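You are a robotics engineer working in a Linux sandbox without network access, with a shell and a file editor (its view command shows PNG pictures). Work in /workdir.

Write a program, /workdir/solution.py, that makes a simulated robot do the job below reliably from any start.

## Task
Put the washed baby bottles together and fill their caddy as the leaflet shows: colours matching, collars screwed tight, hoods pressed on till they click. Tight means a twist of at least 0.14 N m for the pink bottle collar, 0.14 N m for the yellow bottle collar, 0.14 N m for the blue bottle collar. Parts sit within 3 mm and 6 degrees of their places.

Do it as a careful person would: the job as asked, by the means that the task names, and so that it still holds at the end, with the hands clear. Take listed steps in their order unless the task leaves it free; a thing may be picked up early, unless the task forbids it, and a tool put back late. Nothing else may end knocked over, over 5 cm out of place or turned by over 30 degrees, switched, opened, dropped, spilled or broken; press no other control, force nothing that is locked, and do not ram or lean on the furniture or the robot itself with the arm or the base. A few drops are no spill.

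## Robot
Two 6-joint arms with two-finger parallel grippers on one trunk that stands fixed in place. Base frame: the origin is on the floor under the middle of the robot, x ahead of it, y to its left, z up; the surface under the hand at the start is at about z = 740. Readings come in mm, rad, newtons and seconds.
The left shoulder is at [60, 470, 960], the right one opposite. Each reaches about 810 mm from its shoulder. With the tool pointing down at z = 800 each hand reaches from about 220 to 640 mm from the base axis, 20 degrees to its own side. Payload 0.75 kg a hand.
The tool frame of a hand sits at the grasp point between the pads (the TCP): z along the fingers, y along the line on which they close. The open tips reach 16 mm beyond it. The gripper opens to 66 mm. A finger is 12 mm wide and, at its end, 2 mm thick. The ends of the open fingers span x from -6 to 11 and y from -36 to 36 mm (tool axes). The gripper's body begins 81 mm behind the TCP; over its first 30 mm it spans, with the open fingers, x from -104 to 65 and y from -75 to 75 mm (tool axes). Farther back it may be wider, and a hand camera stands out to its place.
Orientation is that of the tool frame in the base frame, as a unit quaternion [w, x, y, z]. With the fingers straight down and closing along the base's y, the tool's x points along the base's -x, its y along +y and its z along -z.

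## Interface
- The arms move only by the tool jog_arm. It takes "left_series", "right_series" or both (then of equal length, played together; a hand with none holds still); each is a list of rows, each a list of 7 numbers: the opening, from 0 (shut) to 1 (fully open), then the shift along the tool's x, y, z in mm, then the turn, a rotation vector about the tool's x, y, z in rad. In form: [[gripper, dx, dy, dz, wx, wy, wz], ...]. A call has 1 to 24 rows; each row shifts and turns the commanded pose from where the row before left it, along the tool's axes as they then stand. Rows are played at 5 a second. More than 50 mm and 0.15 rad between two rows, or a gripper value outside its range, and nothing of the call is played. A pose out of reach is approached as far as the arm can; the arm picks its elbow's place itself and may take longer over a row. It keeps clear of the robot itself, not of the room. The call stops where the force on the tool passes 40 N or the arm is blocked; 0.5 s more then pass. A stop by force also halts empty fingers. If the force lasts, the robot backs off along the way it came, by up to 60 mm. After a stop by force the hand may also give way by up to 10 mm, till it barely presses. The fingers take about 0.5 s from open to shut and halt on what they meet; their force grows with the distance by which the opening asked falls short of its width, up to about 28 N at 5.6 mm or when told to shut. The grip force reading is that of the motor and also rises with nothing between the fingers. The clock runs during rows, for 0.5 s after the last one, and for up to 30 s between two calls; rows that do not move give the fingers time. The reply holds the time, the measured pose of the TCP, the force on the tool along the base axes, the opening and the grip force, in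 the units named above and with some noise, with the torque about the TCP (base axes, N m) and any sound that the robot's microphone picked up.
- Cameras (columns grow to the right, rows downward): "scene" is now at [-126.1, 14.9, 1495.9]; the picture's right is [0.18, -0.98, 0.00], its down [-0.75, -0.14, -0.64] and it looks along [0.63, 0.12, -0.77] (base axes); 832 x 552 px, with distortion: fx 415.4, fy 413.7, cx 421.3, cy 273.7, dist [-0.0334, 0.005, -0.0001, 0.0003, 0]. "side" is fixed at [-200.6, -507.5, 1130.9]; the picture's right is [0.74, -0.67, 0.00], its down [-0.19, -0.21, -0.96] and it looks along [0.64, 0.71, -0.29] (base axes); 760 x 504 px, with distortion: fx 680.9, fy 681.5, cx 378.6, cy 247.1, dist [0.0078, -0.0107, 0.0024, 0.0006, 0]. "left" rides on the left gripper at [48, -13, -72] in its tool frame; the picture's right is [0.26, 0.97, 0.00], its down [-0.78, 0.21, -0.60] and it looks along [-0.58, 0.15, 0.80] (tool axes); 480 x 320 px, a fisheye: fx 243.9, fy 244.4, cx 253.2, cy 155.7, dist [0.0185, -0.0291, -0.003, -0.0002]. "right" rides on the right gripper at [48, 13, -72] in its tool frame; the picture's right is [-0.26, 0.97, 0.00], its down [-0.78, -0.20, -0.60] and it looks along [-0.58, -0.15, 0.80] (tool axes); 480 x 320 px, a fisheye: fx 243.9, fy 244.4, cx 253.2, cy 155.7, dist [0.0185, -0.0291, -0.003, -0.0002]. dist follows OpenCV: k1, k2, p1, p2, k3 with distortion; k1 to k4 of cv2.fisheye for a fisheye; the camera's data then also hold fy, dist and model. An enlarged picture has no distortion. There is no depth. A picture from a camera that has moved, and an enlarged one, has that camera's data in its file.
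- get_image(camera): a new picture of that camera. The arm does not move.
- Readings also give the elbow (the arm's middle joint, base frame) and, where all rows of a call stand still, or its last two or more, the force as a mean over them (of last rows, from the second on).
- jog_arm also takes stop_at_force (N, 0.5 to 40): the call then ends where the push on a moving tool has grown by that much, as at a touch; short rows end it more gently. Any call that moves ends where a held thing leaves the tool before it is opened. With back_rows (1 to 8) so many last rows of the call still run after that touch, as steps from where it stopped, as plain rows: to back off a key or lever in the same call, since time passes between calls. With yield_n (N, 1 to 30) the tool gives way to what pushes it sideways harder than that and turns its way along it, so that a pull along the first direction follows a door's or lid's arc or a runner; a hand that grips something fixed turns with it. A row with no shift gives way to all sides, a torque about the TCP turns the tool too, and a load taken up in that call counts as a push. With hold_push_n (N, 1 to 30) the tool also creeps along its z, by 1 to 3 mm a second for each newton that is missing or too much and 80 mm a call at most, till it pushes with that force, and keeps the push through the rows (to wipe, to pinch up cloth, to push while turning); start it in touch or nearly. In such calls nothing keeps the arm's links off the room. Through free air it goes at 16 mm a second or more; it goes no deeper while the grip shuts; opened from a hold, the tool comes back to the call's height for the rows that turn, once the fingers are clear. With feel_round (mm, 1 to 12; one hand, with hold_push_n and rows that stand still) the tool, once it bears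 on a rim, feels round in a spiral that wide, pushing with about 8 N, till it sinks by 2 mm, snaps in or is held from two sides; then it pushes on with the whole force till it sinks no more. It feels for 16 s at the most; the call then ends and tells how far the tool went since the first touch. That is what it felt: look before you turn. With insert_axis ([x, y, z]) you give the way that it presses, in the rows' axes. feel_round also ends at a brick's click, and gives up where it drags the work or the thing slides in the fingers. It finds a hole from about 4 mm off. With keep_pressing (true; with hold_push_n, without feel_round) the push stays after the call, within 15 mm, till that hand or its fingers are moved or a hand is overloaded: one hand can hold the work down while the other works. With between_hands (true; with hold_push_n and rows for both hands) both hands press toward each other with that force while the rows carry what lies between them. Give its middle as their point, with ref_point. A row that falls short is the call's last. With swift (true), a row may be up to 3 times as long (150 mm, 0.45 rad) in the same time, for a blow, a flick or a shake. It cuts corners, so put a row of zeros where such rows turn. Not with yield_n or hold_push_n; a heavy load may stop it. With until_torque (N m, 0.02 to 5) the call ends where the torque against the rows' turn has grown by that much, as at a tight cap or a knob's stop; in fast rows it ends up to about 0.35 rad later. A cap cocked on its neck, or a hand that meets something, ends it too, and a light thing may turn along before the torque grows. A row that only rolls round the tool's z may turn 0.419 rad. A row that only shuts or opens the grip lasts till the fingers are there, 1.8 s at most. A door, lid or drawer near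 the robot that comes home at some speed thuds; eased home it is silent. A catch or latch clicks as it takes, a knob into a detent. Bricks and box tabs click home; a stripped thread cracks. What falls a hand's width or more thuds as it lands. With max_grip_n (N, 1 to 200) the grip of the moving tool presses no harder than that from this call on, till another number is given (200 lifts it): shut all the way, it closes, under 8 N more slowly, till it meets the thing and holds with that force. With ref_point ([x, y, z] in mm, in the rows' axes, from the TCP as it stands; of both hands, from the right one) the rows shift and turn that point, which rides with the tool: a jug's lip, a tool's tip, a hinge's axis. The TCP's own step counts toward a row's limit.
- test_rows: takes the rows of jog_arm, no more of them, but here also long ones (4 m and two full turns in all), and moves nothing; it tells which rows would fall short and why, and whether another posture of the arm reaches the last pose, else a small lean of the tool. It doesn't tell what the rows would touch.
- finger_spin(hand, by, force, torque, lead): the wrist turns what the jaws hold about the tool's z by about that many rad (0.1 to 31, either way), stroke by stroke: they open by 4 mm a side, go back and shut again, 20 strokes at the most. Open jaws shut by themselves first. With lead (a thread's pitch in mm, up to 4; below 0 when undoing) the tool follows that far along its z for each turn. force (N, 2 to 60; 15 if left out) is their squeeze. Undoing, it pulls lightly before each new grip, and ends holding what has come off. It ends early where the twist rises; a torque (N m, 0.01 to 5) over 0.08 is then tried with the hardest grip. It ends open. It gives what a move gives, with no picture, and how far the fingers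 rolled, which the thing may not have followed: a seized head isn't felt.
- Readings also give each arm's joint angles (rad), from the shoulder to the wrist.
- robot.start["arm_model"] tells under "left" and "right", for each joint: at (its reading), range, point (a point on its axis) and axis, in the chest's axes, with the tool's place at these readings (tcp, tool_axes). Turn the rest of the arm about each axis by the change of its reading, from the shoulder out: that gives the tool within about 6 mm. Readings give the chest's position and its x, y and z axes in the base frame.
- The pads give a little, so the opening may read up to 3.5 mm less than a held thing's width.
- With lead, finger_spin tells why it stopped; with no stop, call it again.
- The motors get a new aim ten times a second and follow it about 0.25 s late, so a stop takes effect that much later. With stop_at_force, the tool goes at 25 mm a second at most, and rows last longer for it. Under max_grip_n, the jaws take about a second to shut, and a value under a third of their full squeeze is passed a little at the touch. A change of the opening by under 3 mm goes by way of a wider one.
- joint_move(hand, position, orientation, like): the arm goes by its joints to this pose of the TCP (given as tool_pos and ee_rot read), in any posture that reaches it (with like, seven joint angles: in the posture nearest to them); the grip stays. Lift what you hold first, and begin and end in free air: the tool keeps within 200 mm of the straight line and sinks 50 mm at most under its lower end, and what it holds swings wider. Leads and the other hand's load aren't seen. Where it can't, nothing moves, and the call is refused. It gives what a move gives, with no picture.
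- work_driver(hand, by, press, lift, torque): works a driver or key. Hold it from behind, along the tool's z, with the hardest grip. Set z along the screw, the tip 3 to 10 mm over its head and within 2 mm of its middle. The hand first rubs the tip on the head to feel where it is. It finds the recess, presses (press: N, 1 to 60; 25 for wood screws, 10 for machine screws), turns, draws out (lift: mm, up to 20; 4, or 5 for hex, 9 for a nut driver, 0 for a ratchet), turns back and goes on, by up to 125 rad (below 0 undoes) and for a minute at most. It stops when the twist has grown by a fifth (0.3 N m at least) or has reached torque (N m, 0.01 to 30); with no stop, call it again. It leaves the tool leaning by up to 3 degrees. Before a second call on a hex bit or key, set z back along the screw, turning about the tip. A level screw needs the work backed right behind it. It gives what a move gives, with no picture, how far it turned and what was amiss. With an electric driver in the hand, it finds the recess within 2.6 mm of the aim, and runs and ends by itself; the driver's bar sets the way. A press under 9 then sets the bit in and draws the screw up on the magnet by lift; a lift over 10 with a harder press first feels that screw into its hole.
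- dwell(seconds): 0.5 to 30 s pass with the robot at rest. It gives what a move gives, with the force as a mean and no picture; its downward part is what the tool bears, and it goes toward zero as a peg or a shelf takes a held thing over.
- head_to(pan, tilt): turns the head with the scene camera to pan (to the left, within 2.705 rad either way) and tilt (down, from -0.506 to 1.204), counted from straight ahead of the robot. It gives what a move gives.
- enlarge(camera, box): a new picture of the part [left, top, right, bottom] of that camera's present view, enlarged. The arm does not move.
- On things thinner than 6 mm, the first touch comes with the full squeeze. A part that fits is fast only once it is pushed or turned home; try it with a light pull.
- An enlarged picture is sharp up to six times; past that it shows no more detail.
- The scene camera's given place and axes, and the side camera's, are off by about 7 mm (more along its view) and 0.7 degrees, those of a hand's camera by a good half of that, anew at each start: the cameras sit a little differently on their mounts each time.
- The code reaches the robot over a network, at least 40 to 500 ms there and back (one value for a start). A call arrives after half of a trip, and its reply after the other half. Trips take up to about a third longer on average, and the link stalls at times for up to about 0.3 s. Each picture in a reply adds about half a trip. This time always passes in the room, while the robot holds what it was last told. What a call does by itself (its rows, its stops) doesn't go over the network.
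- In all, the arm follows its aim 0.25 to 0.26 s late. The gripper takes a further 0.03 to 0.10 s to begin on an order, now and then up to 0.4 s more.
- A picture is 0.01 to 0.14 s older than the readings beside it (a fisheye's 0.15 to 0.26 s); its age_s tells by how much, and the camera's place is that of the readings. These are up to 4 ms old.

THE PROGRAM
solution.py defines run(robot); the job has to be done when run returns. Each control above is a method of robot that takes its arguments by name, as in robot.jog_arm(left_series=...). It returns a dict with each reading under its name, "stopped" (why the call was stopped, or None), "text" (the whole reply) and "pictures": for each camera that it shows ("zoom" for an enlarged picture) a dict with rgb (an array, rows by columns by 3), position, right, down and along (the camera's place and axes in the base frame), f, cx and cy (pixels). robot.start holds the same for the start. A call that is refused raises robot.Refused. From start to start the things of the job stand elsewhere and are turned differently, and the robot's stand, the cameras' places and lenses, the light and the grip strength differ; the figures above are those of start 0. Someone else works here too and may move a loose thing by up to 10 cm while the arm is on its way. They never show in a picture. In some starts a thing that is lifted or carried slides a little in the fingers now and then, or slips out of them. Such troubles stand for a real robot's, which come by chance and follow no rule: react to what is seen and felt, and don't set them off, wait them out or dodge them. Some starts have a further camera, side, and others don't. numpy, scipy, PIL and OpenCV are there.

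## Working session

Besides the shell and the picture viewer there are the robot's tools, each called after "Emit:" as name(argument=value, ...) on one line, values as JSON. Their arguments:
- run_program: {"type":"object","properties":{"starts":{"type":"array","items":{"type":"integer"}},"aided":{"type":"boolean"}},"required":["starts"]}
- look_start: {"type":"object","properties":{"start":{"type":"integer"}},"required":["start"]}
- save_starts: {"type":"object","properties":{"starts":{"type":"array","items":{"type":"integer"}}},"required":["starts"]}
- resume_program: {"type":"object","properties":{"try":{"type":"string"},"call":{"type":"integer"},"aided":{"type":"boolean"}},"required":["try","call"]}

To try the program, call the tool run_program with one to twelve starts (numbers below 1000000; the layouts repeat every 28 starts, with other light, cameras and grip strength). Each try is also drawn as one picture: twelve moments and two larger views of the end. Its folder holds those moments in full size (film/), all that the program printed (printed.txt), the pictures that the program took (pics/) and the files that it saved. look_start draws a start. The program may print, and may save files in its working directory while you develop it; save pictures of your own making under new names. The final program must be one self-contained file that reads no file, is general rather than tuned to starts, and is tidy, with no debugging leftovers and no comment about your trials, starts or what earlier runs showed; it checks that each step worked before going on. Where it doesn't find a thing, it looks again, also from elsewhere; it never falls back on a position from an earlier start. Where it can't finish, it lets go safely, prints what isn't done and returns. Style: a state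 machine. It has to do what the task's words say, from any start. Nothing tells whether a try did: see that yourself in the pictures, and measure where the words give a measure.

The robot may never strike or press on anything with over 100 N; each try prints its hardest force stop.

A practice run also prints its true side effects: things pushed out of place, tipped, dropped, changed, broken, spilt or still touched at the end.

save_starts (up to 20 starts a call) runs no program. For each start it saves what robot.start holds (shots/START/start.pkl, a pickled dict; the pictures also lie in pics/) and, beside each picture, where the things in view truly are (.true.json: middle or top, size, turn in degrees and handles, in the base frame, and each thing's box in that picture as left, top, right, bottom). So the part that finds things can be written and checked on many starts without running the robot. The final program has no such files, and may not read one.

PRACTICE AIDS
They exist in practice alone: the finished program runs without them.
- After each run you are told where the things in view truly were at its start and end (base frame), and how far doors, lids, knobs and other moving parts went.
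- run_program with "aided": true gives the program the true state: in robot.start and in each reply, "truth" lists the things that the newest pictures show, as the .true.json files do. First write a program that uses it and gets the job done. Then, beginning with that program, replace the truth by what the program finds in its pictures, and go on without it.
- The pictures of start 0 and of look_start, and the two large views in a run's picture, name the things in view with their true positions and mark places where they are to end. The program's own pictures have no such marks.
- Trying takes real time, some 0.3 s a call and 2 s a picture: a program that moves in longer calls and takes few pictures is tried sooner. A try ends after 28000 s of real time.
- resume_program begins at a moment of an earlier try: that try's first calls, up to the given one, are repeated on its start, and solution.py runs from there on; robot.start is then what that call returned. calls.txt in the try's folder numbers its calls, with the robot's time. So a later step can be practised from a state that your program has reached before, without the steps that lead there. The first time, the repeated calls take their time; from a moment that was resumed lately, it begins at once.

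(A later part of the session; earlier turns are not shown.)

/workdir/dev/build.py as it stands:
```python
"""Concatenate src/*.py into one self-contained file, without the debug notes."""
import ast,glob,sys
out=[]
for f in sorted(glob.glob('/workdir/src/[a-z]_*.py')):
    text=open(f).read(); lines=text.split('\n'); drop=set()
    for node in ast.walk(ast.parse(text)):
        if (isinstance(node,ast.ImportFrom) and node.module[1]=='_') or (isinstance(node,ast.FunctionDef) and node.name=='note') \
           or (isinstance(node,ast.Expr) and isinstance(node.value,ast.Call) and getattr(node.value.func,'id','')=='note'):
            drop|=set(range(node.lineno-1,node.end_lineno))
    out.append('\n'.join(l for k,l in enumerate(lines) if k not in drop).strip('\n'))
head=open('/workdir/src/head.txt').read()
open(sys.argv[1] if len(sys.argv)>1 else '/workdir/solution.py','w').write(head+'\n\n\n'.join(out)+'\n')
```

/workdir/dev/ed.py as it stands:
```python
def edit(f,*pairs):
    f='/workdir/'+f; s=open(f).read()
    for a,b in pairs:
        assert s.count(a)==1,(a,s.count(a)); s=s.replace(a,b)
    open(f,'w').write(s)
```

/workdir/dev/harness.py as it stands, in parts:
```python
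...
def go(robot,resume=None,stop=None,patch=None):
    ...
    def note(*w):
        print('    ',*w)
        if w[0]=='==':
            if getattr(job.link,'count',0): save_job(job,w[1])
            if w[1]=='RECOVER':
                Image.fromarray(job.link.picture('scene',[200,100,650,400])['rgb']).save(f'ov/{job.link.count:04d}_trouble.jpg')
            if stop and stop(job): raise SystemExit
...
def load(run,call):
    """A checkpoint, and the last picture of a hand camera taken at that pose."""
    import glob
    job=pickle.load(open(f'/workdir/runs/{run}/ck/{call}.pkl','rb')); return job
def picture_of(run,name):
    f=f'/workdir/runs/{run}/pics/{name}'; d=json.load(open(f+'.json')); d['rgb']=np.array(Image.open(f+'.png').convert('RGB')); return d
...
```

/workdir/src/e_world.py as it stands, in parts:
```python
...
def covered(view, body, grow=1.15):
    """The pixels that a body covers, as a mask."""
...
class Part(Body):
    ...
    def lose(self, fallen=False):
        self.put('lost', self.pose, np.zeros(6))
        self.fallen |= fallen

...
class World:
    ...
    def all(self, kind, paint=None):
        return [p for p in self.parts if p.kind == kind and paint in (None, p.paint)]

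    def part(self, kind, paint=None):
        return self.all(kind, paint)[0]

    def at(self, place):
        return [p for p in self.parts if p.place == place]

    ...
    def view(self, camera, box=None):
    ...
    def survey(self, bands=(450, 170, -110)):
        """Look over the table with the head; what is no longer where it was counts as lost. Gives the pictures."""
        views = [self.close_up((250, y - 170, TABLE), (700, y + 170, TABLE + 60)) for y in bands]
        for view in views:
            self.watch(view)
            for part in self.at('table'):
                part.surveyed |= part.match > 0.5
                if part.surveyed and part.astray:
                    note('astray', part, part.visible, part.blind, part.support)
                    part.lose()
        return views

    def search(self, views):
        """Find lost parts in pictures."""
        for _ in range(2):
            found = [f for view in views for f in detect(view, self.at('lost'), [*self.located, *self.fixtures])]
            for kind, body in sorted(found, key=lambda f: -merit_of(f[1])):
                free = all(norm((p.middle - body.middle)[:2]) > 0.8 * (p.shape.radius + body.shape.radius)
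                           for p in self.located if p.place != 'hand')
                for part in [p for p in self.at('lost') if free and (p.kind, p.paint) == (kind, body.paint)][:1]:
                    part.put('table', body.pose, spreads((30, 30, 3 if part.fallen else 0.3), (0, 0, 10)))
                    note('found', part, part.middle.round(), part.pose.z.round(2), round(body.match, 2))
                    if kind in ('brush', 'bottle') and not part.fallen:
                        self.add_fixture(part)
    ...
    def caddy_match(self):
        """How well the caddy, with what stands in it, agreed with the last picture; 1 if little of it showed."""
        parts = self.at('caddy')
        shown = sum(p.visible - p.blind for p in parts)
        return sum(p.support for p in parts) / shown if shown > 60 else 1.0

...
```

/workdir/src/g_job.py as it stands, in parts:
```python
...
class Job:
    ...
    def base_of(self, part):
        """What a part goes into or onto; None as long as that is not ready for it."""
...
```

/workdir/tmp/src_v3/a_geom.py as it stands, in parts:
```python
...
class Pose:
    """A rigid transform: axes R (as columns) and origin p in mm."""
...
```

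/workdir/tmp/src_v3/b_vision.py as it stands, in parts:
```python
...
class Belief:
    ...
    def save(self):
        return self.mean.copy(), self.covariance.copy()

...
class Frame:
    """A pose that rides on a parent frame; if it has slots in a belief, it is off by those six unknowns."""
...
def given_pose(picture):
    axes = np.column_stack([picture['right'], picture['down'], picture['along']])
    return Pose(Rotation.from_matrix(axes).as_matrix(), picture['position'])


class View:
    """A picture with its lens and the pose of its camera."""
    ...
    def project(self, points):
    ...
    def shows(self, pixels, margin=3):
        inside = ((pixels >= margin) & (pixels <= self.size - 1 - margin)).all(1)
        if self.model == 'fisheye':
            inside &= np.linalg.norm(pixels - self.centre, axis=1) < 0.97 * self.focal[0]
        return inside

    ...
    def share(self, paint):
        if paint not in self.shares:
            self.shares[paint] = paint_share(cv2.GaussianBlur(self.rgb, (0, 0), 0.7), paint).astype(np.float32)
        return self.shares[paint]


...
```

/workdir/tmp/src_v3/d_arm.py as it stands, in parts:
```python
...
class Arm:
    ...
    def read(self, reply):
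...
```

```bash
cd /workdir; sed -n 285,420p src/b_vision.py
```

```text
            tangent.append(np.tile(unit(edge), (len(s), 1)))
        point, tangent = np.concatenate(point), np.concatenate(tangent)
        out = unit(np.cross(tangent, point - eye))
        out *= np.sign(((point - self.corners.mean(0)) * out).sum(1))[:, None]
        return point, tangent, out, np.ones(len(point), bool), np.zeros(len(point), bool)


class Body:
    """A painted shape that rides on a frame."""

    def __init__(self, shape, paint, frame):
        self.shape, self.paint, self.frame = shape, paint, frame
        self.support = self.visible = self.blind = 0

    @property
    def pose(self):
        return self.frame.pose

    @property
    def middle(self):
        return self.pose(self.shape.centre)

    @property
    def match(self):
        """Share of the visible outline that was found in the pictures."""
        return self.support / max(self.visible, 8)

    @property
    def agreement(self):
        """The same, leaving out where there is no contrast to be had or something dark is in the way."""
        return self.support / max(self.visible - self.blind, 8)

    def distance(self, points):
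        """How far points are from the cylinder round the body."""
        local = self.pose.inv()(points)
        out = np.hypot(local[:, 0], local[:, 1]) - self.shape.radius
        over = np.maximum(local[:, 2] - self.shape.height, -local[:, 2])
        return np.hypot(np.maximum(out, 0), np.maximum(over, 0)) + np.minimum(np.maximum(out, over), 0)

    def hides(self, points, eye):
        back = self.pose.inv()
        start = back(points)
        way = back(eye) - start
        hidden = np.linalg.norm(np.cross(self.shape.centre - start, unit(way)), axis=1) < self.shape.bound
        if hidden.any():
            start, way = start[hidden], way[hidden]
            hidden[hidden] = self.shape.blocks(start, unit(way), np.linalg.norm(way, axis=1))
        return hidden


# ------------------------------------------------------------------- fitting

def visible_contour(view, body, others, spacing=3.0):
    """Edge points of a body that nothing known hides, with their pixels and outward normals."""
    pose, eye = body.pose, view.eye
    step = max(spacing / view.scale_at(body.middle), 0.5)
    point, tangent, out, outline, white = body.shape.contour(pose.inv()(eye), step)
    point, tangent, out = pose(point), tangent @ pose.R.T, out @ pose.R.T
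    pixel = view.project(point)
    keep = view.shows(pixel)
    for other in (*others, *view.blockers):
        if other is not body and keep.any():
            keep[keep] = ~other.hides(point[keep] + 0.3 * out[keep], eye)
    point, tangent, out, pixel = point[keep], tangent[keep], out[keep], pixel[keep]
    along = unit(view.project(point + 0.1 * tangent) - pixel)
    normal = np.column_stack([along[:, 1], -along[:, 0]])
    normal *= np.where(((view.project(point + 0.1 * out) - pixel) * normal).sum(1) < 0, -1, 1)[:, None]
    return point, pixel, normal, outline[keep], white[keep]


def find_edges(view, body, pixel, normal, outline, white, reach):
    """Distance along each normal to the likeliest edge, the trust in it, and whether both sides look alike."""
    pad = 7
    s = np.arange(-2 * reach - pad, 2 * reach + pad + 1) / 2
    line = pixel[:, None] + s[None, :, None] * normal[:, None]
    side = np.column_stack([-normal[:, 1], normal[:, 0]])[:, None]
    rgb = sum(sample(view.rgb, line + k * side) for k in (-1.2, 0, 1.2)) / 3
    n = len(s) - 2 * pad

    def beside(values, sign):
        return sum(values[:, pad + sign * k:pad + sign * k + n] for k in (3, 5, 7)) / 3

    def fitness_of(share):
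        inner, outer = beside(share, -1), beside(share, 1)
        return np.where(outline[:, None], 0.25 * inner + 0.75 * np.maximum(inner - outer, 0),
                        0.4 * np.maximum(inner, outer))

    own = paint_share(rgb, body.paint)
    fitness = fitness_of(own)
    if isinstance(body.shape, Shape):
        fitness = np.maximum(fitness, 0.25 * beside(sample(view.glare, line), -1))
        if body.shape.white.any():
            pale = paint_share(rgb, 'white')
            fitness = np.where(white[:, None], np.maximum(fitness_of(pale), 0.1),
                               np.maximum(fitness, 0.6 * fitness_of(pale)))
            own = np.where(white[:, None], pale, own)
    own = np.max([own, sample(view.blank, line), paint_share(rgb, 'black')], axis=0)
    alike = np.minimum(beside(own, -1), beside(own, 1))[:, n // 2] > 0.5
    slope = np.linalg.norm(rgb[:, pad + 2:pad + 2 + n] - rgb[:, pad - 2:pad - 2 + n], axis=2)
    score = slope * fitness
    s, rows = s[pad:-pad], np.arange(len(pixel))
    peak = np.pad((slope[:, 1:-1] >= slope[:, :-2]) & (slope[:, 1:-1] >= slope[:, 2:]), ((0, 0), (1, 1)))
    best = np.clip((np.sqrt(score) * peak * np.exp(-0.5 * (s / reach) ** 2)).argmax(1), 1, n - 2)
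    a, b, c = slope[rows, best - 1], slope[rows, best], slope[rows, best + 1]
    distance = s[best] + 0.5 * np.clip(0.5 * (a - c) / np.minimum(a - 2 * b + c, -1e-6), -1, 1)
    return distance, ramp(score[rows, best], 1.5, 14) * peak[rows, best], alike


def best_shift(view, bodies, reach, scenery=()):
    """The shift in the picture that best lays the bodies' outlines on their paints, and its merit."""
    stride = max(1, round(reach / 30))
    total, count = 0, 0
    offsets = np.arange(-reach, reach + 1, stride)
    for body in bodies:
        _, pixel, normal, outline, white = visible_contour(view, body, [*bodies, *scenery], 5)
        use = outline & ~white
        depth = np.clip(0.1 * body.shape.radius * view.scale_at(body.middle), 2, 5)
        share = np.pad(view.share(body.paint), reach + 8)
        for centre, way in zip(pixel[use], normal[use]):
            for sign, worth in ((1, 1.0), (-1, -0.8)):
                u, v = np.round(centre - sign * depth * way).astype(int) + 8
                total = total + worth * share[v:v + 2 * reach + 1:stride, u:u + 2 * reach + 1:stride]
        count += use.sum()
    if count < 6:
        return np.zeros(2), 0.0
    merit = total / count
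    far = (offsets ** 2 + offsets[:, None] ** 2) / reach ** 2
    v, u = np.unravel_index((merit - 0.12 * far).argmax(), merit.shape)
    return np.array([offsets[u], offsets[v]], float), float(merit[v, u])


def pixel_rows(belief, view, body, points, normals):
    """How far points of a body move along normals in the picture with each unknown."""
    pixel = view.project(points)
    pull = np.column_stack([((view.project(points + 0.01 * e) - pixel) * normals).sum(1) * 100 for e in (X, Y, Z)])
    return np.hstack([pull, np.cross(points, pull)]) @ (body.frame.twists(belief) - view.frame.twists(belief))
```

```bash
cd /workdir; sed -n 400,407p runs/030_start112/calls.txt | cut -c1-200; ls runs/030_start112/pics | grep png | sort -n | sed -n '165,185p' | tr '\n' ' '; grep -c -E 'enlarge|get_image' runs/030_start112/calls.txt; ls runs/030_start112/pics | grep png | sort -n | head -8; sed -n 175,192p src/b_vision.py; grep -n 'def picture' -A10 src/d_arm.py
```

```text
400 695.5 s jog_arm
401 695.8 s get_image
402 696.5 s enlarge
403 696.7 s enlarge
404 696.9 s enlarge
405 702.4 s jog_arm
406 706.4 s jog_arm
407 706.8 s get_image
478_zoom.png 479_zoom.png 482_left.png 484_left.png 487_left.png 491_left.png 494_left.png 496_left.png 499_left.png 506_left.png 515_left.png 524_left.png 525_zoom.png 526_zoom.png 527_zoom.png 531_right.png 533_right.png 536_right.png 540_right.png 541_zoom.png 542_zoom.png 298
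000_left.png
000_right.png
000_scene.png
000_side.png
007_scene.png
008_zoom.png
009_zoom.png
010_zoom.png

    def scale_at(self, point):
        """Pixels per mm."""
        return self.focal[0] / max(norm(point - self.eye), 1)

    def share(self, paint):
        if paint not in self.shares:
            self.shares[paint] = paint_share(cv2.GaussianBlur(self.rgb, (0, 0), 0.7), paint).astype(np.float32)
        return self.shares[paint]


def sample(image, pixels):
    return cv2.remap(image, pixels[..., 0].astype(np.float32), pixels[..., 1].astype(np.float32),
                     cv2.INTER_LINEAR, borderMode=cv2.BORDER_REPLICATE)


# -------------------------------------------------------------------- shapes

232:    def picture(self, camera, box=None):
233-        if camera in self.arms:
234-            time.sleep(0.25)
235-        if box is None:
236-            picture = self.call('get_image', camera=camera)['pictures'][camera]
237-        else:
238-            picture = self.call('enlarge', camera=camera, box=[int(round(v)) for v in box])['pictures']['zoom']
239-        if camera in self.arms:
240-            arm = self.arms[camera]
241-            arm.refine(given_pose(picture) @ arm.camera.rest.inv())
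242-        return picture
```

```bash
cd /workdir; cat > tmp/teat_stats3.py <<'E'
import sys; sys.path[:0]=['/workdir/dev']
from harness import *
import glob,re,collections
from multiprocessing import Pool
def one(f):
    R=[]
    run=f[5:-8]; L=open(f).read().split('\n'); st=[(i,l.strip()) for i,l in enumerate(L) if l.strip().startswith('== ')]
    calls=[l.split() for l in open(f'runs/{run}/calls.txt')]
    pc=[int(c[0]) for c in calls if len(c)>3 and c[3] in('enlarge','get_image')]
    pics=sorted((os.path.basename(p)[:-4] for p in glob.glob(f'runs/{run}/pics/*.png') if not os.path.basename(p).startswith('000')),key=lambda s:int(s.split('_')[0]))
    if len(pc)!=len(pics): print('mismatch',run,len(pc),len(pics)); return R
    pic=dict(zip(pc,pics))
    for (i,a),(j,b) in zip(st,st[1:]):
        if a.startswith('== CHOOSE') and ('collar' in b or 'teat' in b or 'hood' in b) and L[j+1].startswith('CHECK'):
            call=int(L[j+1].split()[1])
            try: job=load(run,call)
            except Exception as e: continue
            w=job.world
            for c in (call-2,call-1,call):
                if 'zoom' not in pic.get(c,''): continue
                d=picture_of(run,pic[c]); v=View(d,Frame(Pose(),Frame(given_pose(d)),w.belief,w.head),np.median(w.casts['scene'],axis=0))
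                for t in w.all('teat'):
                    if t.place=='caddy' and t.done and v.shows(v.project(t.middle),25)[0]:
                        on=sorted(p.kind for p in w.at('caddy') if p.frame.parent is t.frame.parent)
                        if 'hood' in on: continue
                        m=covered(v,t,1.0)>0
                        R.append((len(on),round(float(v.share('orange')[m].mean()),2),round(float(v.share('black')[m].mean()),2),round(float(v.share('white')[m].mean()),2),round(float(v.glare[m].mean()),2),job.base_of(t).paint,run,c))
    return R
R=sum(Pool(8).map(one,sorted(glob.glob('runs/0[23][0-9]_*/log.txt'))),[])
pickle.dump(R,open('tmp/teat3.pkl','wb'))
for n in (1,2):
    v=sorted(r[1:] for r in R if r[0]==n); print(n,len(v),np.percentile([x[0] for x in v],[1,5,25,50,75]))
    for x in v[:34 if n==1 else 30]: print('  ',x)
E
nproc; time python3 tmp/teat_stats3.py 2>&1 | tail -80
```

```text
2
1 1172 [0.   0.16 0.95 0.96 0.97]
   (0.0, 0.0, 0.58, 0.0, 'blue', '020_start36', 380)
   (0.0, 0.0, 0.58, 0.0, 'blue', '020_start36', 381)
   (0.0, 0.0, 0.71, 0.6, 'pink', '030_start112', 402)
   (0.0, 0.0, 0.71, 0.6, 'pink', '030_start112', 403)
   (0.0, 0.0, 0.72, 0.6, 'pink', '030_start112', 431)
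   (0.0, 0.0, 0.72, 0.61, 'pink', '030_start112', 382)
   (0.0, 0.0, 0.72, 0.61, 'pink', '030_start112', 430)
   (0.0, 0.0, 0.72, 0.61, 'pink', '030_start112', 476)
   (0.0, 0.0, 0.72, 0.61, 'pink', '030_start112', 477)
   (0.0, 0.0, 0.72, 0.61, 'pink', '030_start112', 502)
   (0.0, 0.0, 0.72, 0.61, 'pink', '030_start112', 503)
   (0.0, 0.0, 0.72, 0.62, 'pink', '030_start112', 384)
   (0.0, 0.0, 0.73, 0.0, 'pink', '030_start117', 342)
   (0.0, 0.0, 0.73, 0.0, 'pink', '030_start117', 358)
   (0.0, 0.0, 0.73, 0.0, 'pink', '030_start117', 359)
   (0.0, 0.0, 0.73, 0.0, 'pink', '030_start117', 402)
   (0.0, 0.0, 0.73, 0.0, 'pink', '030_start117', 431)
   (0.0, 0.0, 0.73, 0.02, 'blue', '020_start36', 388)
   (0.0, 0.0, 0.73, 0.02, 'blue', '020_start36', 389)
   (0.0, 0.0, 0.74, 0.0, 'pink', '030_start117', 340)
   (0.0, 0.0, 0.74, 0.0, 'pink', '030_start117', 403)
   (0.0, 0.01, 0.73, 0.0, 'pink', '030_start117', 430)
   (0.0, 0.86, 0.06, 0.0, 'blue', '020_start51', 293)
   (0.0, 0.87, 0.05, 0.0, 'blue', '020_start51', 294)
   (0.0, 1.0, 0.0, 0.0, 'blue', '020_start51', 325)
   (0.0, 1.0, 0.0, 0.0, 'blue', '020_start51', 326)
   (0.0, 1.0, 0.0, 0.0, 'blue', '029_start51', 384)
   (0.0, 1.0, 0.0, 0.0, 'blue', '029_start51', 385)
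   (0.0, 1.0, 0.0, 0.0, 'pink', '020_start51', 292)
   (0.0, 1.0, 0.0, 0.0, 'pink', '020_start51', 293)
   (0.0, 1.0, 0.0, 0.0, 'pink', '030_start51', 474)
   (0.0, 1.0, 0.0, 0.0, 'pink', '030_start51', 475)
   (0.0, 1.0, 0.0, 0.0, 'yellow', '020_start41', 433)
   (0.0, 1.0, 0.0, 0.0, 'yellow', '020_start41', 434)
2 1509 [0.   0.49 0.56 0.97 0.99]
   (0.0, 0.0, 0.25, 0.0, 'pink', '030_start117', 481)
   (0.0, 0.0, 0.26, 0.0, 'pink', '030_start117', 480)
   (0.0, 0.0, 0.26, 0.0, 'pink', '030_start117', 508)
   (0.0, 0.0, 0.26, 0.0, 'pink', '030_start117', 509)
   (0.0, 0.0, 0.26, 0.0, 'pink', '030_start117', 533)
   (0.0, 0.0, 0.26, 0.0, 'pink', '030_start117', 534)
   (0.0, 0.0, 0.26, 0.0, 'pink', '030_start117', 561)
   (0.0, 0.0, 0.26, 0.0, 'pink', '030_start117', 562)
   (0.0, 0.0, 0.26, 0.0, 'pink', '030_start117', 586)
   (0.0, 0.0, 0.26, 0.0, 'pink', '030_start117', 587)
   (0.0, 0.0, 0.26, 0.0, 'pink', '030_start117', 614)
   (0.0, 0.0, 0.26, 0.0, 'pink', '030_start117', 615)
   (0.0, 0.0, 0.26, 0.28, 'pink', '030_start112', 702)
   (0.0, 0.0, 0.26, 0.29, 'pink', '030_start112', 607)
   (0.0, 0.0, 0.26, 0.29, 'pink', '030_start112', 608)
   (0.0, 0.0, 0.26, 0.29, 'pink', '030_start112', 675)
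   (0.0, 0.0, 0.26, 0.29, 'pink', '030_start112', 676)
   (0.0, 0.0, 0.26, 0.29, 'pink', '030_start112', 701)
   (0.0, 0.0, 0.26, 0.3, 'pink', '030_start112', 581)
   (0.0, 0.0, 0.26, 0.3, 'pink', '030_start112', 615)
   (0.0, 0.0, 0.26, 0.3, 'pink', '030_start112', 623)
   (0.0, 0.0, 0.26, 0.3, 'pink', '030_start112', 649)
   (0.0, 0.0, 0.26, 0.31, 'pink', '030_start112', 580)
   (0.0, 0.0, 0.26, 0.31, 'pink', '030_start112', 614)
   (0.0, 0.0, 0.26, 0.31, 'pink', '030_start112', 622)
   (0.0, 0.0, 0.26, 0.31, 'pink', '030_start112', 648)
   (0.0, 0.02, 0.26, 0.31, 'pink', '030_start112', 553)
   (0.0, 0.03, 0.26, 0.31, 'pink', '030_start112', 552)
   (0.0, 0.94, 0.0, 0.0, 'blue', '028_start117', 430)
   (0.0, 0.94, 0.0, 0.0, 'blue', '028_start117', 431)
real	2m32.462s
user	4m50.049s
sys	0m4.557s
```

```bash
cd /workdir; python3 - <<'E'
import pickle,numpy as np
R=pickle.load(open('tmp/teat3.pkl','rb'))
for n in (1,2):
    v=sorted((round(r[1]+r[2],2),)+r[1:] for r in R if r[0]==n and not(r[6] in('030_start112','030_start117') and r[5]=='pink'))
    print(n); [print('  ',x) for x in v[:22]]
E
grep -n -E '^[A-Z_]+:|Traceback|^The |^Not|^All|DROP|thud' runs/020_start36/log.txt | cut -c1-200; grep -n -E 'look(37[0-9]|38[0-9]|395)' runs/020_start36/log.txt | cut -c1-200
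```

```text
1
   (0.0, 0.0, 0.0, 0.58, 0.0, 'blue', '020_start36', 380)
   (0.0, 0.0, 0.0, 0.58, 0.0, 'blue', '020_start36', 381)
   (0.0, 0.0, 0.0, 0.73, 0.02, 'blue', '020_start36', 388)
   (0.0, 0.0, 0.0, 0.73, 0.02, 'blue', '020_start36', 389)
   (0.32, 0.32, 0.0, 0.53, 0.4, 'pink', '029_start112', 355)
   (0.32, 0.32, 0.0, 0.53, 0.4, 'pink', '029_start112', 360)
   (0.32, 0.32, 0.0, 0.53, 0.4, 'pink', '029_start112', 365)
   (0.32, 0.32, 0.0, 0.53, 0.4, 'pink', '029_start112', 392)
   (0.32, 0.32, 0.0, 0.53, 0.4, 'pink', '029_start112', 393)
   (0.32, 0.32, 0.0, 0.53, 0.41, 'pink', '029_start112', 356)
   (0.32, 0.32, 0.0, 0.53, 0.41, 'pink', '029_start112', 361)
   (0.32, 0.32, 0.0, 0.53, 0.41, 'pink', '029_start112', 366)
   (0.33, 0.33, 0.0, 0.48, 0.35, 'pink', '029_start112', 629)
   (0.33, 0.33, 0.0, 0.49, 0.36, 'pink', '029_start112', 579)
   (0.33, 0.33, 0.0, 0.49, 0.36, 'pink', '029_start112', 580)
   (0.33, 0.33, 0.0, 0.49, 0.36, 'pink', '029_start112', 587)
   (0.33, 0.33, 0.0, 0.49, 0.36, 'pink', '029_start112', 588)
   (0.33, 0.33, 0.0, 0.49, 0.36, 'pink', '029_start112', 630)
   (0.33, 0.33, 0.0, 0.5, 0.36, 'pink', '029_start112', 521)
   (0.33, 0.33, 0.0, 0.5, 0.37, 'pink', '029_start112', 446)
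   (0.33, 0.33, 0.0, 0.5, 0.37, 'pink', '029_start112', 476)
   (0.33, 0.33, 0.0, 0.5, 0.37, 'pink', '029_start112', 477)
2
   (0.45, 0.44, 0.01, 0.02, 0.04, 'blue', '020_start46', 394)
   (0.45, 0.44, 0.01, 0.02, 0.05, 'blue', '020_start46', 465)
   (0.46, 0.45, 0.01, 0.02, 0.04, 'blue', '020_start46', 393)
   (0.46, 0.45, 0.01, 0.02, 0.05, 'blue', '020_start46', 464)
   (0.51, 0.5, 0.01, 0.01, 0.0, 'blue', '030_start51', 466)
   (0.51, 0.5, 0.01, 0.01, 0.0, 'blue', '030_start51', 483)
   (0.51, 0.5, 0.01, 0.01, 0.0, 'blue', '030_start51', 484)
   (0.51, 0.5, 0.01, 0.01, 0.0, 'blue', '030_start51', 527)
   (0.51, 0.5, 0.01, 0.02, 0.0, 'blue', '030_start51', 526)
   (0.52, 0.49, 0.03, 0.01, 0.0, 'blue', '024_start98765', 359)
   (0.52, 0.5, 0.02, 0.01, 0.0, 'blue', '030_start51', 555)
   (0.52, 0.51, 0.01, 0.01, 0.0, 'blue', '024_start98765', 431)
   (0.52, 0.51, 0.01, 0.01, 0.0, 'blue', '029_start51', 431)
   (0.52, 0.51, 0.01, 0.01, 0.0, 'blue', '029_start51', 512)
   (0.52, 0.51, 0.01, 0.01, 0.0, 'blue', '030_start51', 465)
   (0.52, 0.51, 0.01, 0.01, 0.12, 'blue', '029_start112', 497)
   (0.52, 0.51, 0.01, 0.01, 0.12, 'blue', '029_start112', 506)
   (0.52, 0.51, 0.01, 0.02, 0.0, 'blue', '025_start117', 370)
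   (0.52, 0.51, 0.01, 0.02, 0.12, 'blue', '029_start112', 498)
   (0.52, 0.52, 0.0, 0.0, 0.28, 'pink', '020_start41', 520)
   (0.52, 0.52, 0.0, 0.0, 0.29, 'pink', '020_start41', 521)
   (0.52, 0.52, 0.0, 0.01, 0.11, 'blue', '029_start112', 544)
143:DROP ('PLACE', 'bottle', 3, 0.1) blue bottle [496. 113. 835.]
146:PLACE: the left arm was stopped: the held thing left the tool
170:PLACE: the blue bottle has shifted
187:PLACE: the left hand cannot reach [500. 108. 935.]
203:PLACE: the left hand cannot reach [500. 109. 935.]
219:PLACE: the left hand cannot reach [500. 109. 935.]
571:DROP ('PLACE', 'teat', 3, 0.1) teat [495. 281. 875.]
574:PLACE: the left arm was stopped: the held thing left the tool
768:DROP ('PLACE', 'collar', 3, 0.1) blue collar [495. 111. 870.]
771:PLACE: the left arm was stopped: the held thing left the tool
795:PLACE: the blue collar has shifted
1199:DROP ('PLACE', 'hood', 3, 0.1) blue hood [495. 113. 900.]
1202:PLACE: the left arm was stopped: the held thing left the tool
1208:RECOVER: the left arm was stopped: stopped in row 4 (left hand): the held thing left the tool; the commanded pose is now the measured one
1213:The blue hood has slipped out of the hand.
1235:RELEASE: the left hand cannot reach [ 496.  114. 1043.]
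1530:DROP ('PLACE', 'brush', 3, 0.1) brush [495.  51. 850.]
1533:PLACE: the left arm was stopped: the held thing left the tool
1557:PLACE: the brush has shifted
1580:PLACE: the brush has shifted
1608:PLACE: the brush does not go onto the green tube
1668:All is done.
764:  look371 1.1s bcup0.8 ybot0.9 bbot0.9 pcol0.9 bcol0.9 otea0.6 otea0.9 gtub1.0 gbru0.9
779:  look381 0.3s pcup1.0 ycup1.0 pbot0.7 ybot0.8 otea1.0 otea1.0 gbru1.0
781:  look381 0.7s pcup0.9 ycup0.9 bcup1.0 pbot0.7 ybot0.9 bbot0.4 pcol0.9 ycol0.9 bcol0.2 yhoo1.0 otea1.0 otea0.0 otea1.0 gtub0.9 gbru1.0
783:  look381 0.5s ycup1.0 bcup0.9 ybot0.8 bbot0.4 pcol0.9 ycol0.9 bcol0.2 phoo1.0 yhoo1.0 bhoo0.9 otea0.0 otea1.0 gtub1.0
790:  look383 0.8s ycup0.1 bcup0.7 pbot0.4 ybot0.1 bbot0.4 pcol0.9 bcol0.3 otea1.0 otea0.0 otea0.9 gtub1.0 gbru1.0
793:  look383 0.6s ycup0.1 bcup0.7 pbot0.5 ybot0.2 bbot0.4 pcol0.9 bcol0.7 otea1.0 otea0.1 otea0.9 gtub1.0 gbru1.0
802:  look389 0.3s pcup1.0 ycup1.0 pbot0.7 ybot0.8 otea1.0 otea1.0 gbru0.5
804:  look389 0.7s pcup1.0 ycup0.9 bcup1.0 pbot0.7 ybot0.9 bbot0.3 pcol0.9 ycol1.0 bcol0.8 yhoo0.9 otea1.0 otea0.0 otea1.0 gtub0.9 gbru0.5
806:  look389 0.5s ycup1.0 bcup1.0 ybot0.9 bbot0.3 pcol0.9 ycol0.9 bcol0.8 phoo1.0 yhoo1.0 bhoo1.0 otea0.0 otea1.0 gtub1.0
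```

```bash
cd /workdir; python3 - <<'E'
from PIL import Image
import glob
fs=['0381','0383','0389','0394']
ims=[]
for f in sorted(glob.glob('runs/020_start36/ov/03[789]*.jpg')): print(f,end=' ')
for n in fs:
    c=sorted(glob.glob(f'runs/020_start36/ov/{n}.jpg'))
    if c: ims.append(Image.open(c[0]).resize((640,427)))
S=Image.new('RGB',(1280,854))
for i,m in enumerate(ims): S.paste(m,(640*(i%2),427*(i//2)))
S.save('tmp/teat_cases.png')
E
```

```text
runs/020_start36/ov/0371.jpg runs/020_start36/ov/0375_trouble.jpg runs/020_start36/ov/0381.jpg runs/020_start36/ov/0383.jpg runs/020_start36/ov/0384_trouble.jpg runs/020_start36/ov/0389.jpg runs/020_start36/ov/0391.jpg runs/020_start36/ov/0394.jpg 
```

View /workdir/tmp/teat_cases.png

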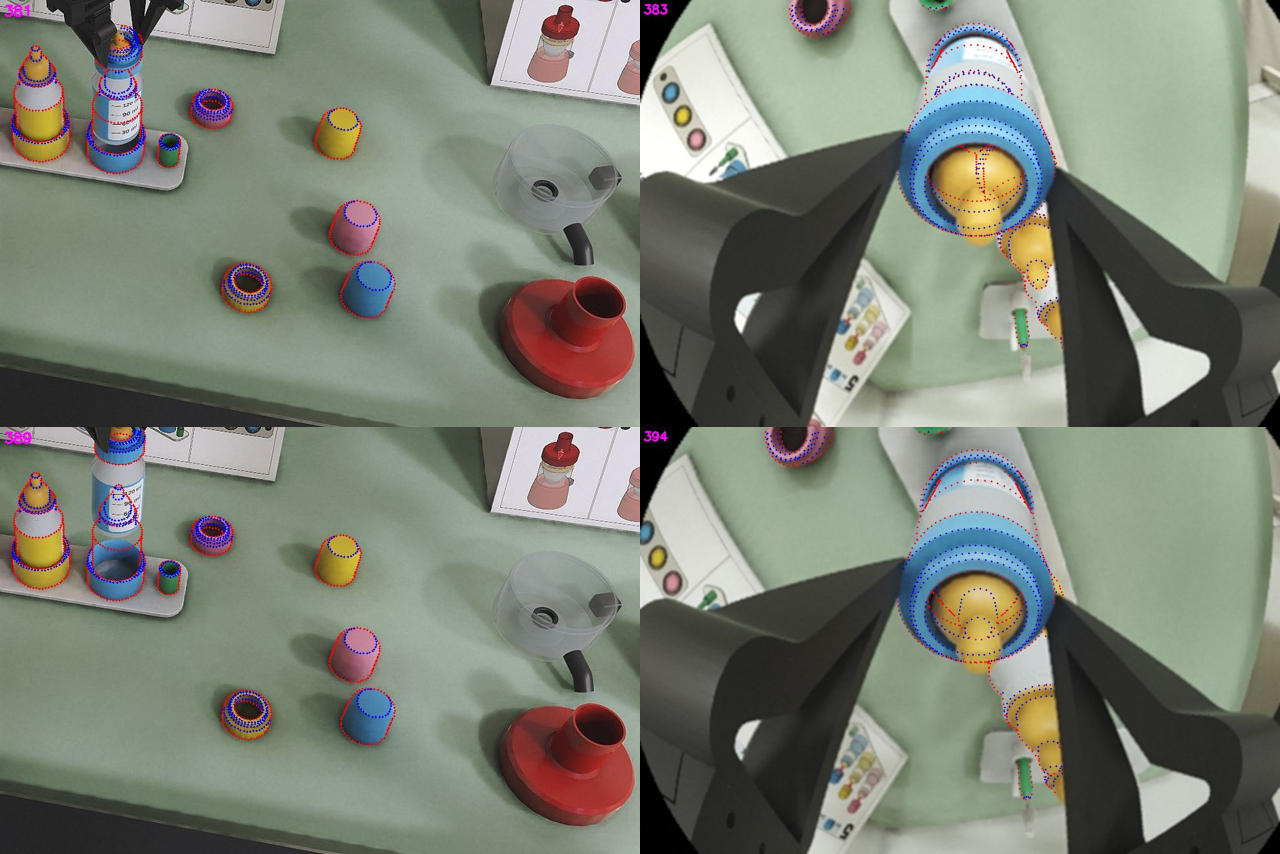

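```bash
cd /workdir; python3 - <<'E'
import sys; sys.path.insert(0,'dev')
from ed import edit
edit('src/e_world.py',
("""                    note('astray', part, part.visible, part.blind, part.support)
                    part.lose()
        return views
""","""                    note('astray', part, part.visible, part.blind, part.support)
                    part.lose()
            for teat in self.all('teat'):
                if teat.done and self.has_come_off(view, teat):
                    print('A teat has come off its bottle.')
                    teat.done = False
                    teat.lose(fallen=True)
        return views

    def has_come_off(self, view, teat):
        \"\"\"Whether the place of a teat, which lies loose till its collar is on, is in plain view and is empty.\"\"\"
        if teat.visible < 25 or self.at('hand') or self.caddy_match() < 0.5:
            return False
        return (view.share(teat.paint) + view.share('black'))[covered(view, teat, 1.0) > 0].mean() < 0.15
"""))
E
grep -n -A3 'the left fingers have slid' runs/030_start117/log.txt; grep -n 'CHECKPOINT' runs/030_start117/log.txt | sed -n 38,52p; ls runs/030_start112/ck | grep -E '^3[78]'
cat > dev/stub_resume.py <<'E'
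import sys; sys.path[:0]=['/workdir/dev']
from harness import *
def run(robot): go(robot,resume='/workdir/runs/030_start112/ck/376.pkl')
E
cp dev/stub_resume.py solution.py
```

```text
653:TIGHTEN: the left fingers have slid off what they pressed on
654-     == RECOVER yellow collar
655-CHECKPOINT 334 RECOVER
656-   #336 t609 joint l n0  p[554.2 179.2 887.5] w0.0 g25.3 F[ 9.6 -4.2 -1.6] Mz0.02  
397:CHECKPOINT 204 CHECK
402:CHECKPOINT 205 CHOOSE
410:CHECKPOINT 208 PICK
428:CHECKPOINT 218 CARRY
430:CHECKPOINT 218 PLACE
447:CHECKPOINT 227 RELEASE
451:CHECKPOINT 229 CHECK
456:CHECKPOINT 230 CHOOSE
464:CHECKPOINT 233 PICK
492:CHECKPOINT 249 CARRY
494:CHECKPOINT 249 PLACE
506:CHECKPOINT 255 RELEASE
510:CHECKPOINT 257 CHECK
515:CHECKPOINT 258 CHOOSE
523:CHECKPOINT 261 PICK
376.pkl
380.pkl
384.pkl
387.pkl
```

Emit:
resume_program(try="030_start112", call=376, aided=true)

```text
start 112: the program ran to its end; ended at 1385 s after 421 calls; force stops 0; side effects: none; picture: runs/031_start112/film.png
truly, at the start (base frame, mm): pink baby bottle middle [389.0, 485.0, 800.0], turned 87.0 degrees; bottle teat middle [336.0, 269.0, 760.0], turned 117.0 degrees; yellow baby bottle middle [474.0, 481.0, 800.0], turned 157.0 degrees; bottle teat middle [412.0, 178.0, 760.0], turned 99.0 degrees; blue baby bottle middle [304.0, 489.0, 800.0], turned -133.0 degrees; bottle teat middle [368.0, 57.0, 760.0], turned 98.0 degrees; teat brush middle [471.0, 419.0, 805.0], turned 87.0 degrees; pink bottle collar middle [586.0, -64.0, 751.0], turned 81.0 degrees; pink bottle hood middle [454.0, -150.0, 762.0], turned 73.0 degrees; yellow bottle collar middle [285.0, -25.0, 751.0], turned 72.0 degrees; yellow bottle hood middle [583.0, -138.0, 762.0], turned 94.0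 degrees; blue bottle collar middle [448.0, -22.0, 751.0], turned 79.0 degrees; blue bottle hood middle [341.0, -157.0, 762.0], turned 74.0 degrees; baby bottle caddy middle [495.0, 175.0, 760.0], turned -90.0 degrees; bottle drying board middle [388.0, 465.0, 765.0], turned -93.0 degrees; juicer lid middle [350.0, -355.0, 782.0], turned 90.0 degrees
truly, at the end (base frame, mm): pink baby bottle middle [513.0, 285.0, 801.0], turned -6.0 degrees; bottle teat middle [512.0, 285.0, 870.0], turned -6.0 degrees; yellow baby bottle middle [500.0, 201.0, 801.0], turned -117.0 degrees; bottle teat middle [501.0, 201.0, 870.0], turned -53.0 degrees; blue baby bottle middle [486.0, 117.0, 801.0], turned -179.0 degrees; bottle teat middle [485.0, 117.0, 870.0], turned 8.0 degrees; teat brush middle [477.0, 58.0, 806.0], turned 109.0 degrees; pink bottle collar middle [513.0, 285.0, 854.0], turned 82.0 degrees; pink bottle hood middle [513.0, 285.0, 880.0], turned 124.0 degrees; yellow bottle collar middle [500.0, 201.0, 854.0], turned 37.0 degrees; yellow bottle hood middle [500.0, 201.0, 880.0], turned 138.0 degrees; blue bottle collar middle [486.0, 117.0, 854.0], turned 128.0 degrees; blue bottle hood middle [486.0, 117.0, 880.0], turned 112.0 degrees; juicer lid middle [350.0, -355.0, 782.0], turned 90.0 degrees; bottle drying board middle [388.0, 464.0, 765.0], turned -93.0 degrees; juicer motor middle [470.0, -525.0, 802.0], turned -90.0 degrees
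```

```bash
cd /workdir; grep -n -E '^[A-Z_]+:|Traceback|^The |^Not|^All|^A teat|== (FIND|PICK|FERRY)|found' runs/031_start112/log.txt | cut -c1-160; sed -i 's#030_start112/ck/376#030_start117/ck/334#' dev/stub_resume.py; cp dev/stub_resume.py solution.py
```

```text
10:A teat has come off its bottle.
74:     == FIND yellow collar
85:     found teat [413. 281. 754.] [ 0.87  0.43 -0.25] 1.0
94:     == PICK teat
104:PICK: the teat has shifted
115:     == PICK teat
173:     == PICK blue collar
195:     == FERRY blue collar
223:     == PICK blue collar
311:     == PICK pink collar
337:     == FERRY pink collar
365:     == PICK pink collar
467:     == PICK blue hood
490:     == FERRY blue hood
518:     == PICK blue hood
575:     == PICK pink hood
596:     == FERRY pink hood
624:     == PICK pink hood
688:     == PICK yellow hood
714:     == FERRY yellow hood
742:     == PICK yellow hood
801:     == PICK brush
869:All is done.
```

Emit:
resume_program(try="030_start117", call=334, aided=true)

```text
start 117: the program ran to its end; ended at 1261 s after 356 calls; force stops 0; side effects: none; picture: runs/032_start117/film.png
truly, at the start (base frame, mm): pink baby bottle middle [488.0, 462.0, 800.0], turned 94.0 degrees; bottle teat middle [361.0, 286.0, 760.0], turned 92.0 degrees; yellow baby bottle middle [573.0, 468.0, 800.0], turned 164.0 degrees; bottle teat middle [409.0, 209.0, 760.0], turned 86.0 degrees; blue baby bottle middle [403.0, 457.0, 800.0], turned -126.0 degrees; bottle teat middle [347.0, 90.0, 760.0], turned 102.0 degrees; teat brush middle [577.0, 406.0, 805.0], turned 94.0 degrees; pink bottle collar middle [545.0, -71.0, 751.0], turned 90.0 degrees; pink bottle hood middle [460.0, -123.0, 762.0], turned 113.0 degrees; yellow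 bottle collar middle [297.0, 15.0, 751.0], turned 85.0 degrees; yellow bottle hood middle [450.0, -22.0, 762.0], turned 84.0 degrees; blue bottle collar middle [379.0, 5.0, 751.0], turned 83.0 degrees; blue bottle hood middle [294.0, -127.0, 762.0], turned 61.0 degrees; bottle drying board middle [490.0, 442.0, 765.0], turned -86.0 degrees; baby bottle caddy middle [495.0, 175.0, 760.0], turned -90.0 degrees; baby bottle leaflet middle [734.0, 132.0, 873.0], turned -91.0 degrees
truly, at the end (base frame, mm): pink baby bottle middle [484.0, 253.0, 801.0], turned 7.0 degrees; bottle teat middle [480.0, 170.0, 870.0], turned 37.0 degrees; yellow baby bottle middle [479.0, 170.0, 801.0], turned -94.0 degrees; bottle teat middle [475.0, 82.0, 870.0], turned 41.0 degrees; blue baby bottle middle [475.0, 83.0, 801.0], turned -139.0 degrees; bottle teat middle [483.0, 252.0, 870.0], turned 87.0 degrees; teat brush middle [471.0, 24.0, 806.0], turned 114.0 degrees; pink bottle collar middle [484.0, 253.0, 854.0], turned -169.0 degrees; pink bottle hood middle [484.0, 253.0, 880.0], turned 170.0 degrees; yellow bottle collar middle [479.0, 170.0, 854.0], turned 158.0 degrees; yellow bottle hood middle [479.0, 170.0, 880.0], turned 111.0 degrees; blue bottle collar middle [475.0, 83.0, 854.0], turned 158.0 degrees; blue bottle hood middle [475.0, 83.0, 880.0], turned 88.0 degrees; juicer lid middle [350.0, -355.0, 782.0], turned 90.0 degrees; juicer motor middle [470.0, -525.0, 802.0], turned -90.0 degrees; bottle drying board middle [488.0, 443.0, 765.0], turned -86.0 degrees
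```

```bash
cd /workdir; grep -n -E '^[A-Z_]+:|Traceback|^The |^Not|^All|^A teat' runs/032_start117/log.txt | cut -c1-160; python3 dev/build.py; cp solution.py tmp/solution_033.py; rm -rf tmp/src_v4; cp -r src tmp/src_v4; wc -l solution.py; awk 'length>120' solution.py | wc -l; grep -n -E 'note\(|open\(|pickle|truth|TODO|start [0-9]|workdir' solution.py; python3 -c "import ast,sys; ast.parse(open('solution.py').read()); import solution; print('ok')"; python3 -m pyflakes solution.py 2>/dev/null | head; diff tmp/solution_031.py solution.py
```

```text
719:All is done.
2089 solution.py
0
ok
1245a1246,1250
>             for teat in self.all('teat'):
>                 if teat.done and self.has_come_off(view, teat):
>                     print('A teat has come off its bottle.')
>                     teat.done = False
>                     teat.lose(fallen=True)
1246a1252,1257
> 
>     def has_come_off(self, view, teat):
>         """Whether the place of a teat, which lies loose till its collar is on, is in plain view and is empty."""
>         if teat.visible < 25 or self.at('hand') or self.caddy_match() < 0.5:
>             return False
>         return (view.share(teat.paint) + view.share('black'))[covered(view, teat, 1.0) > 0].mean() < 0.15
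```

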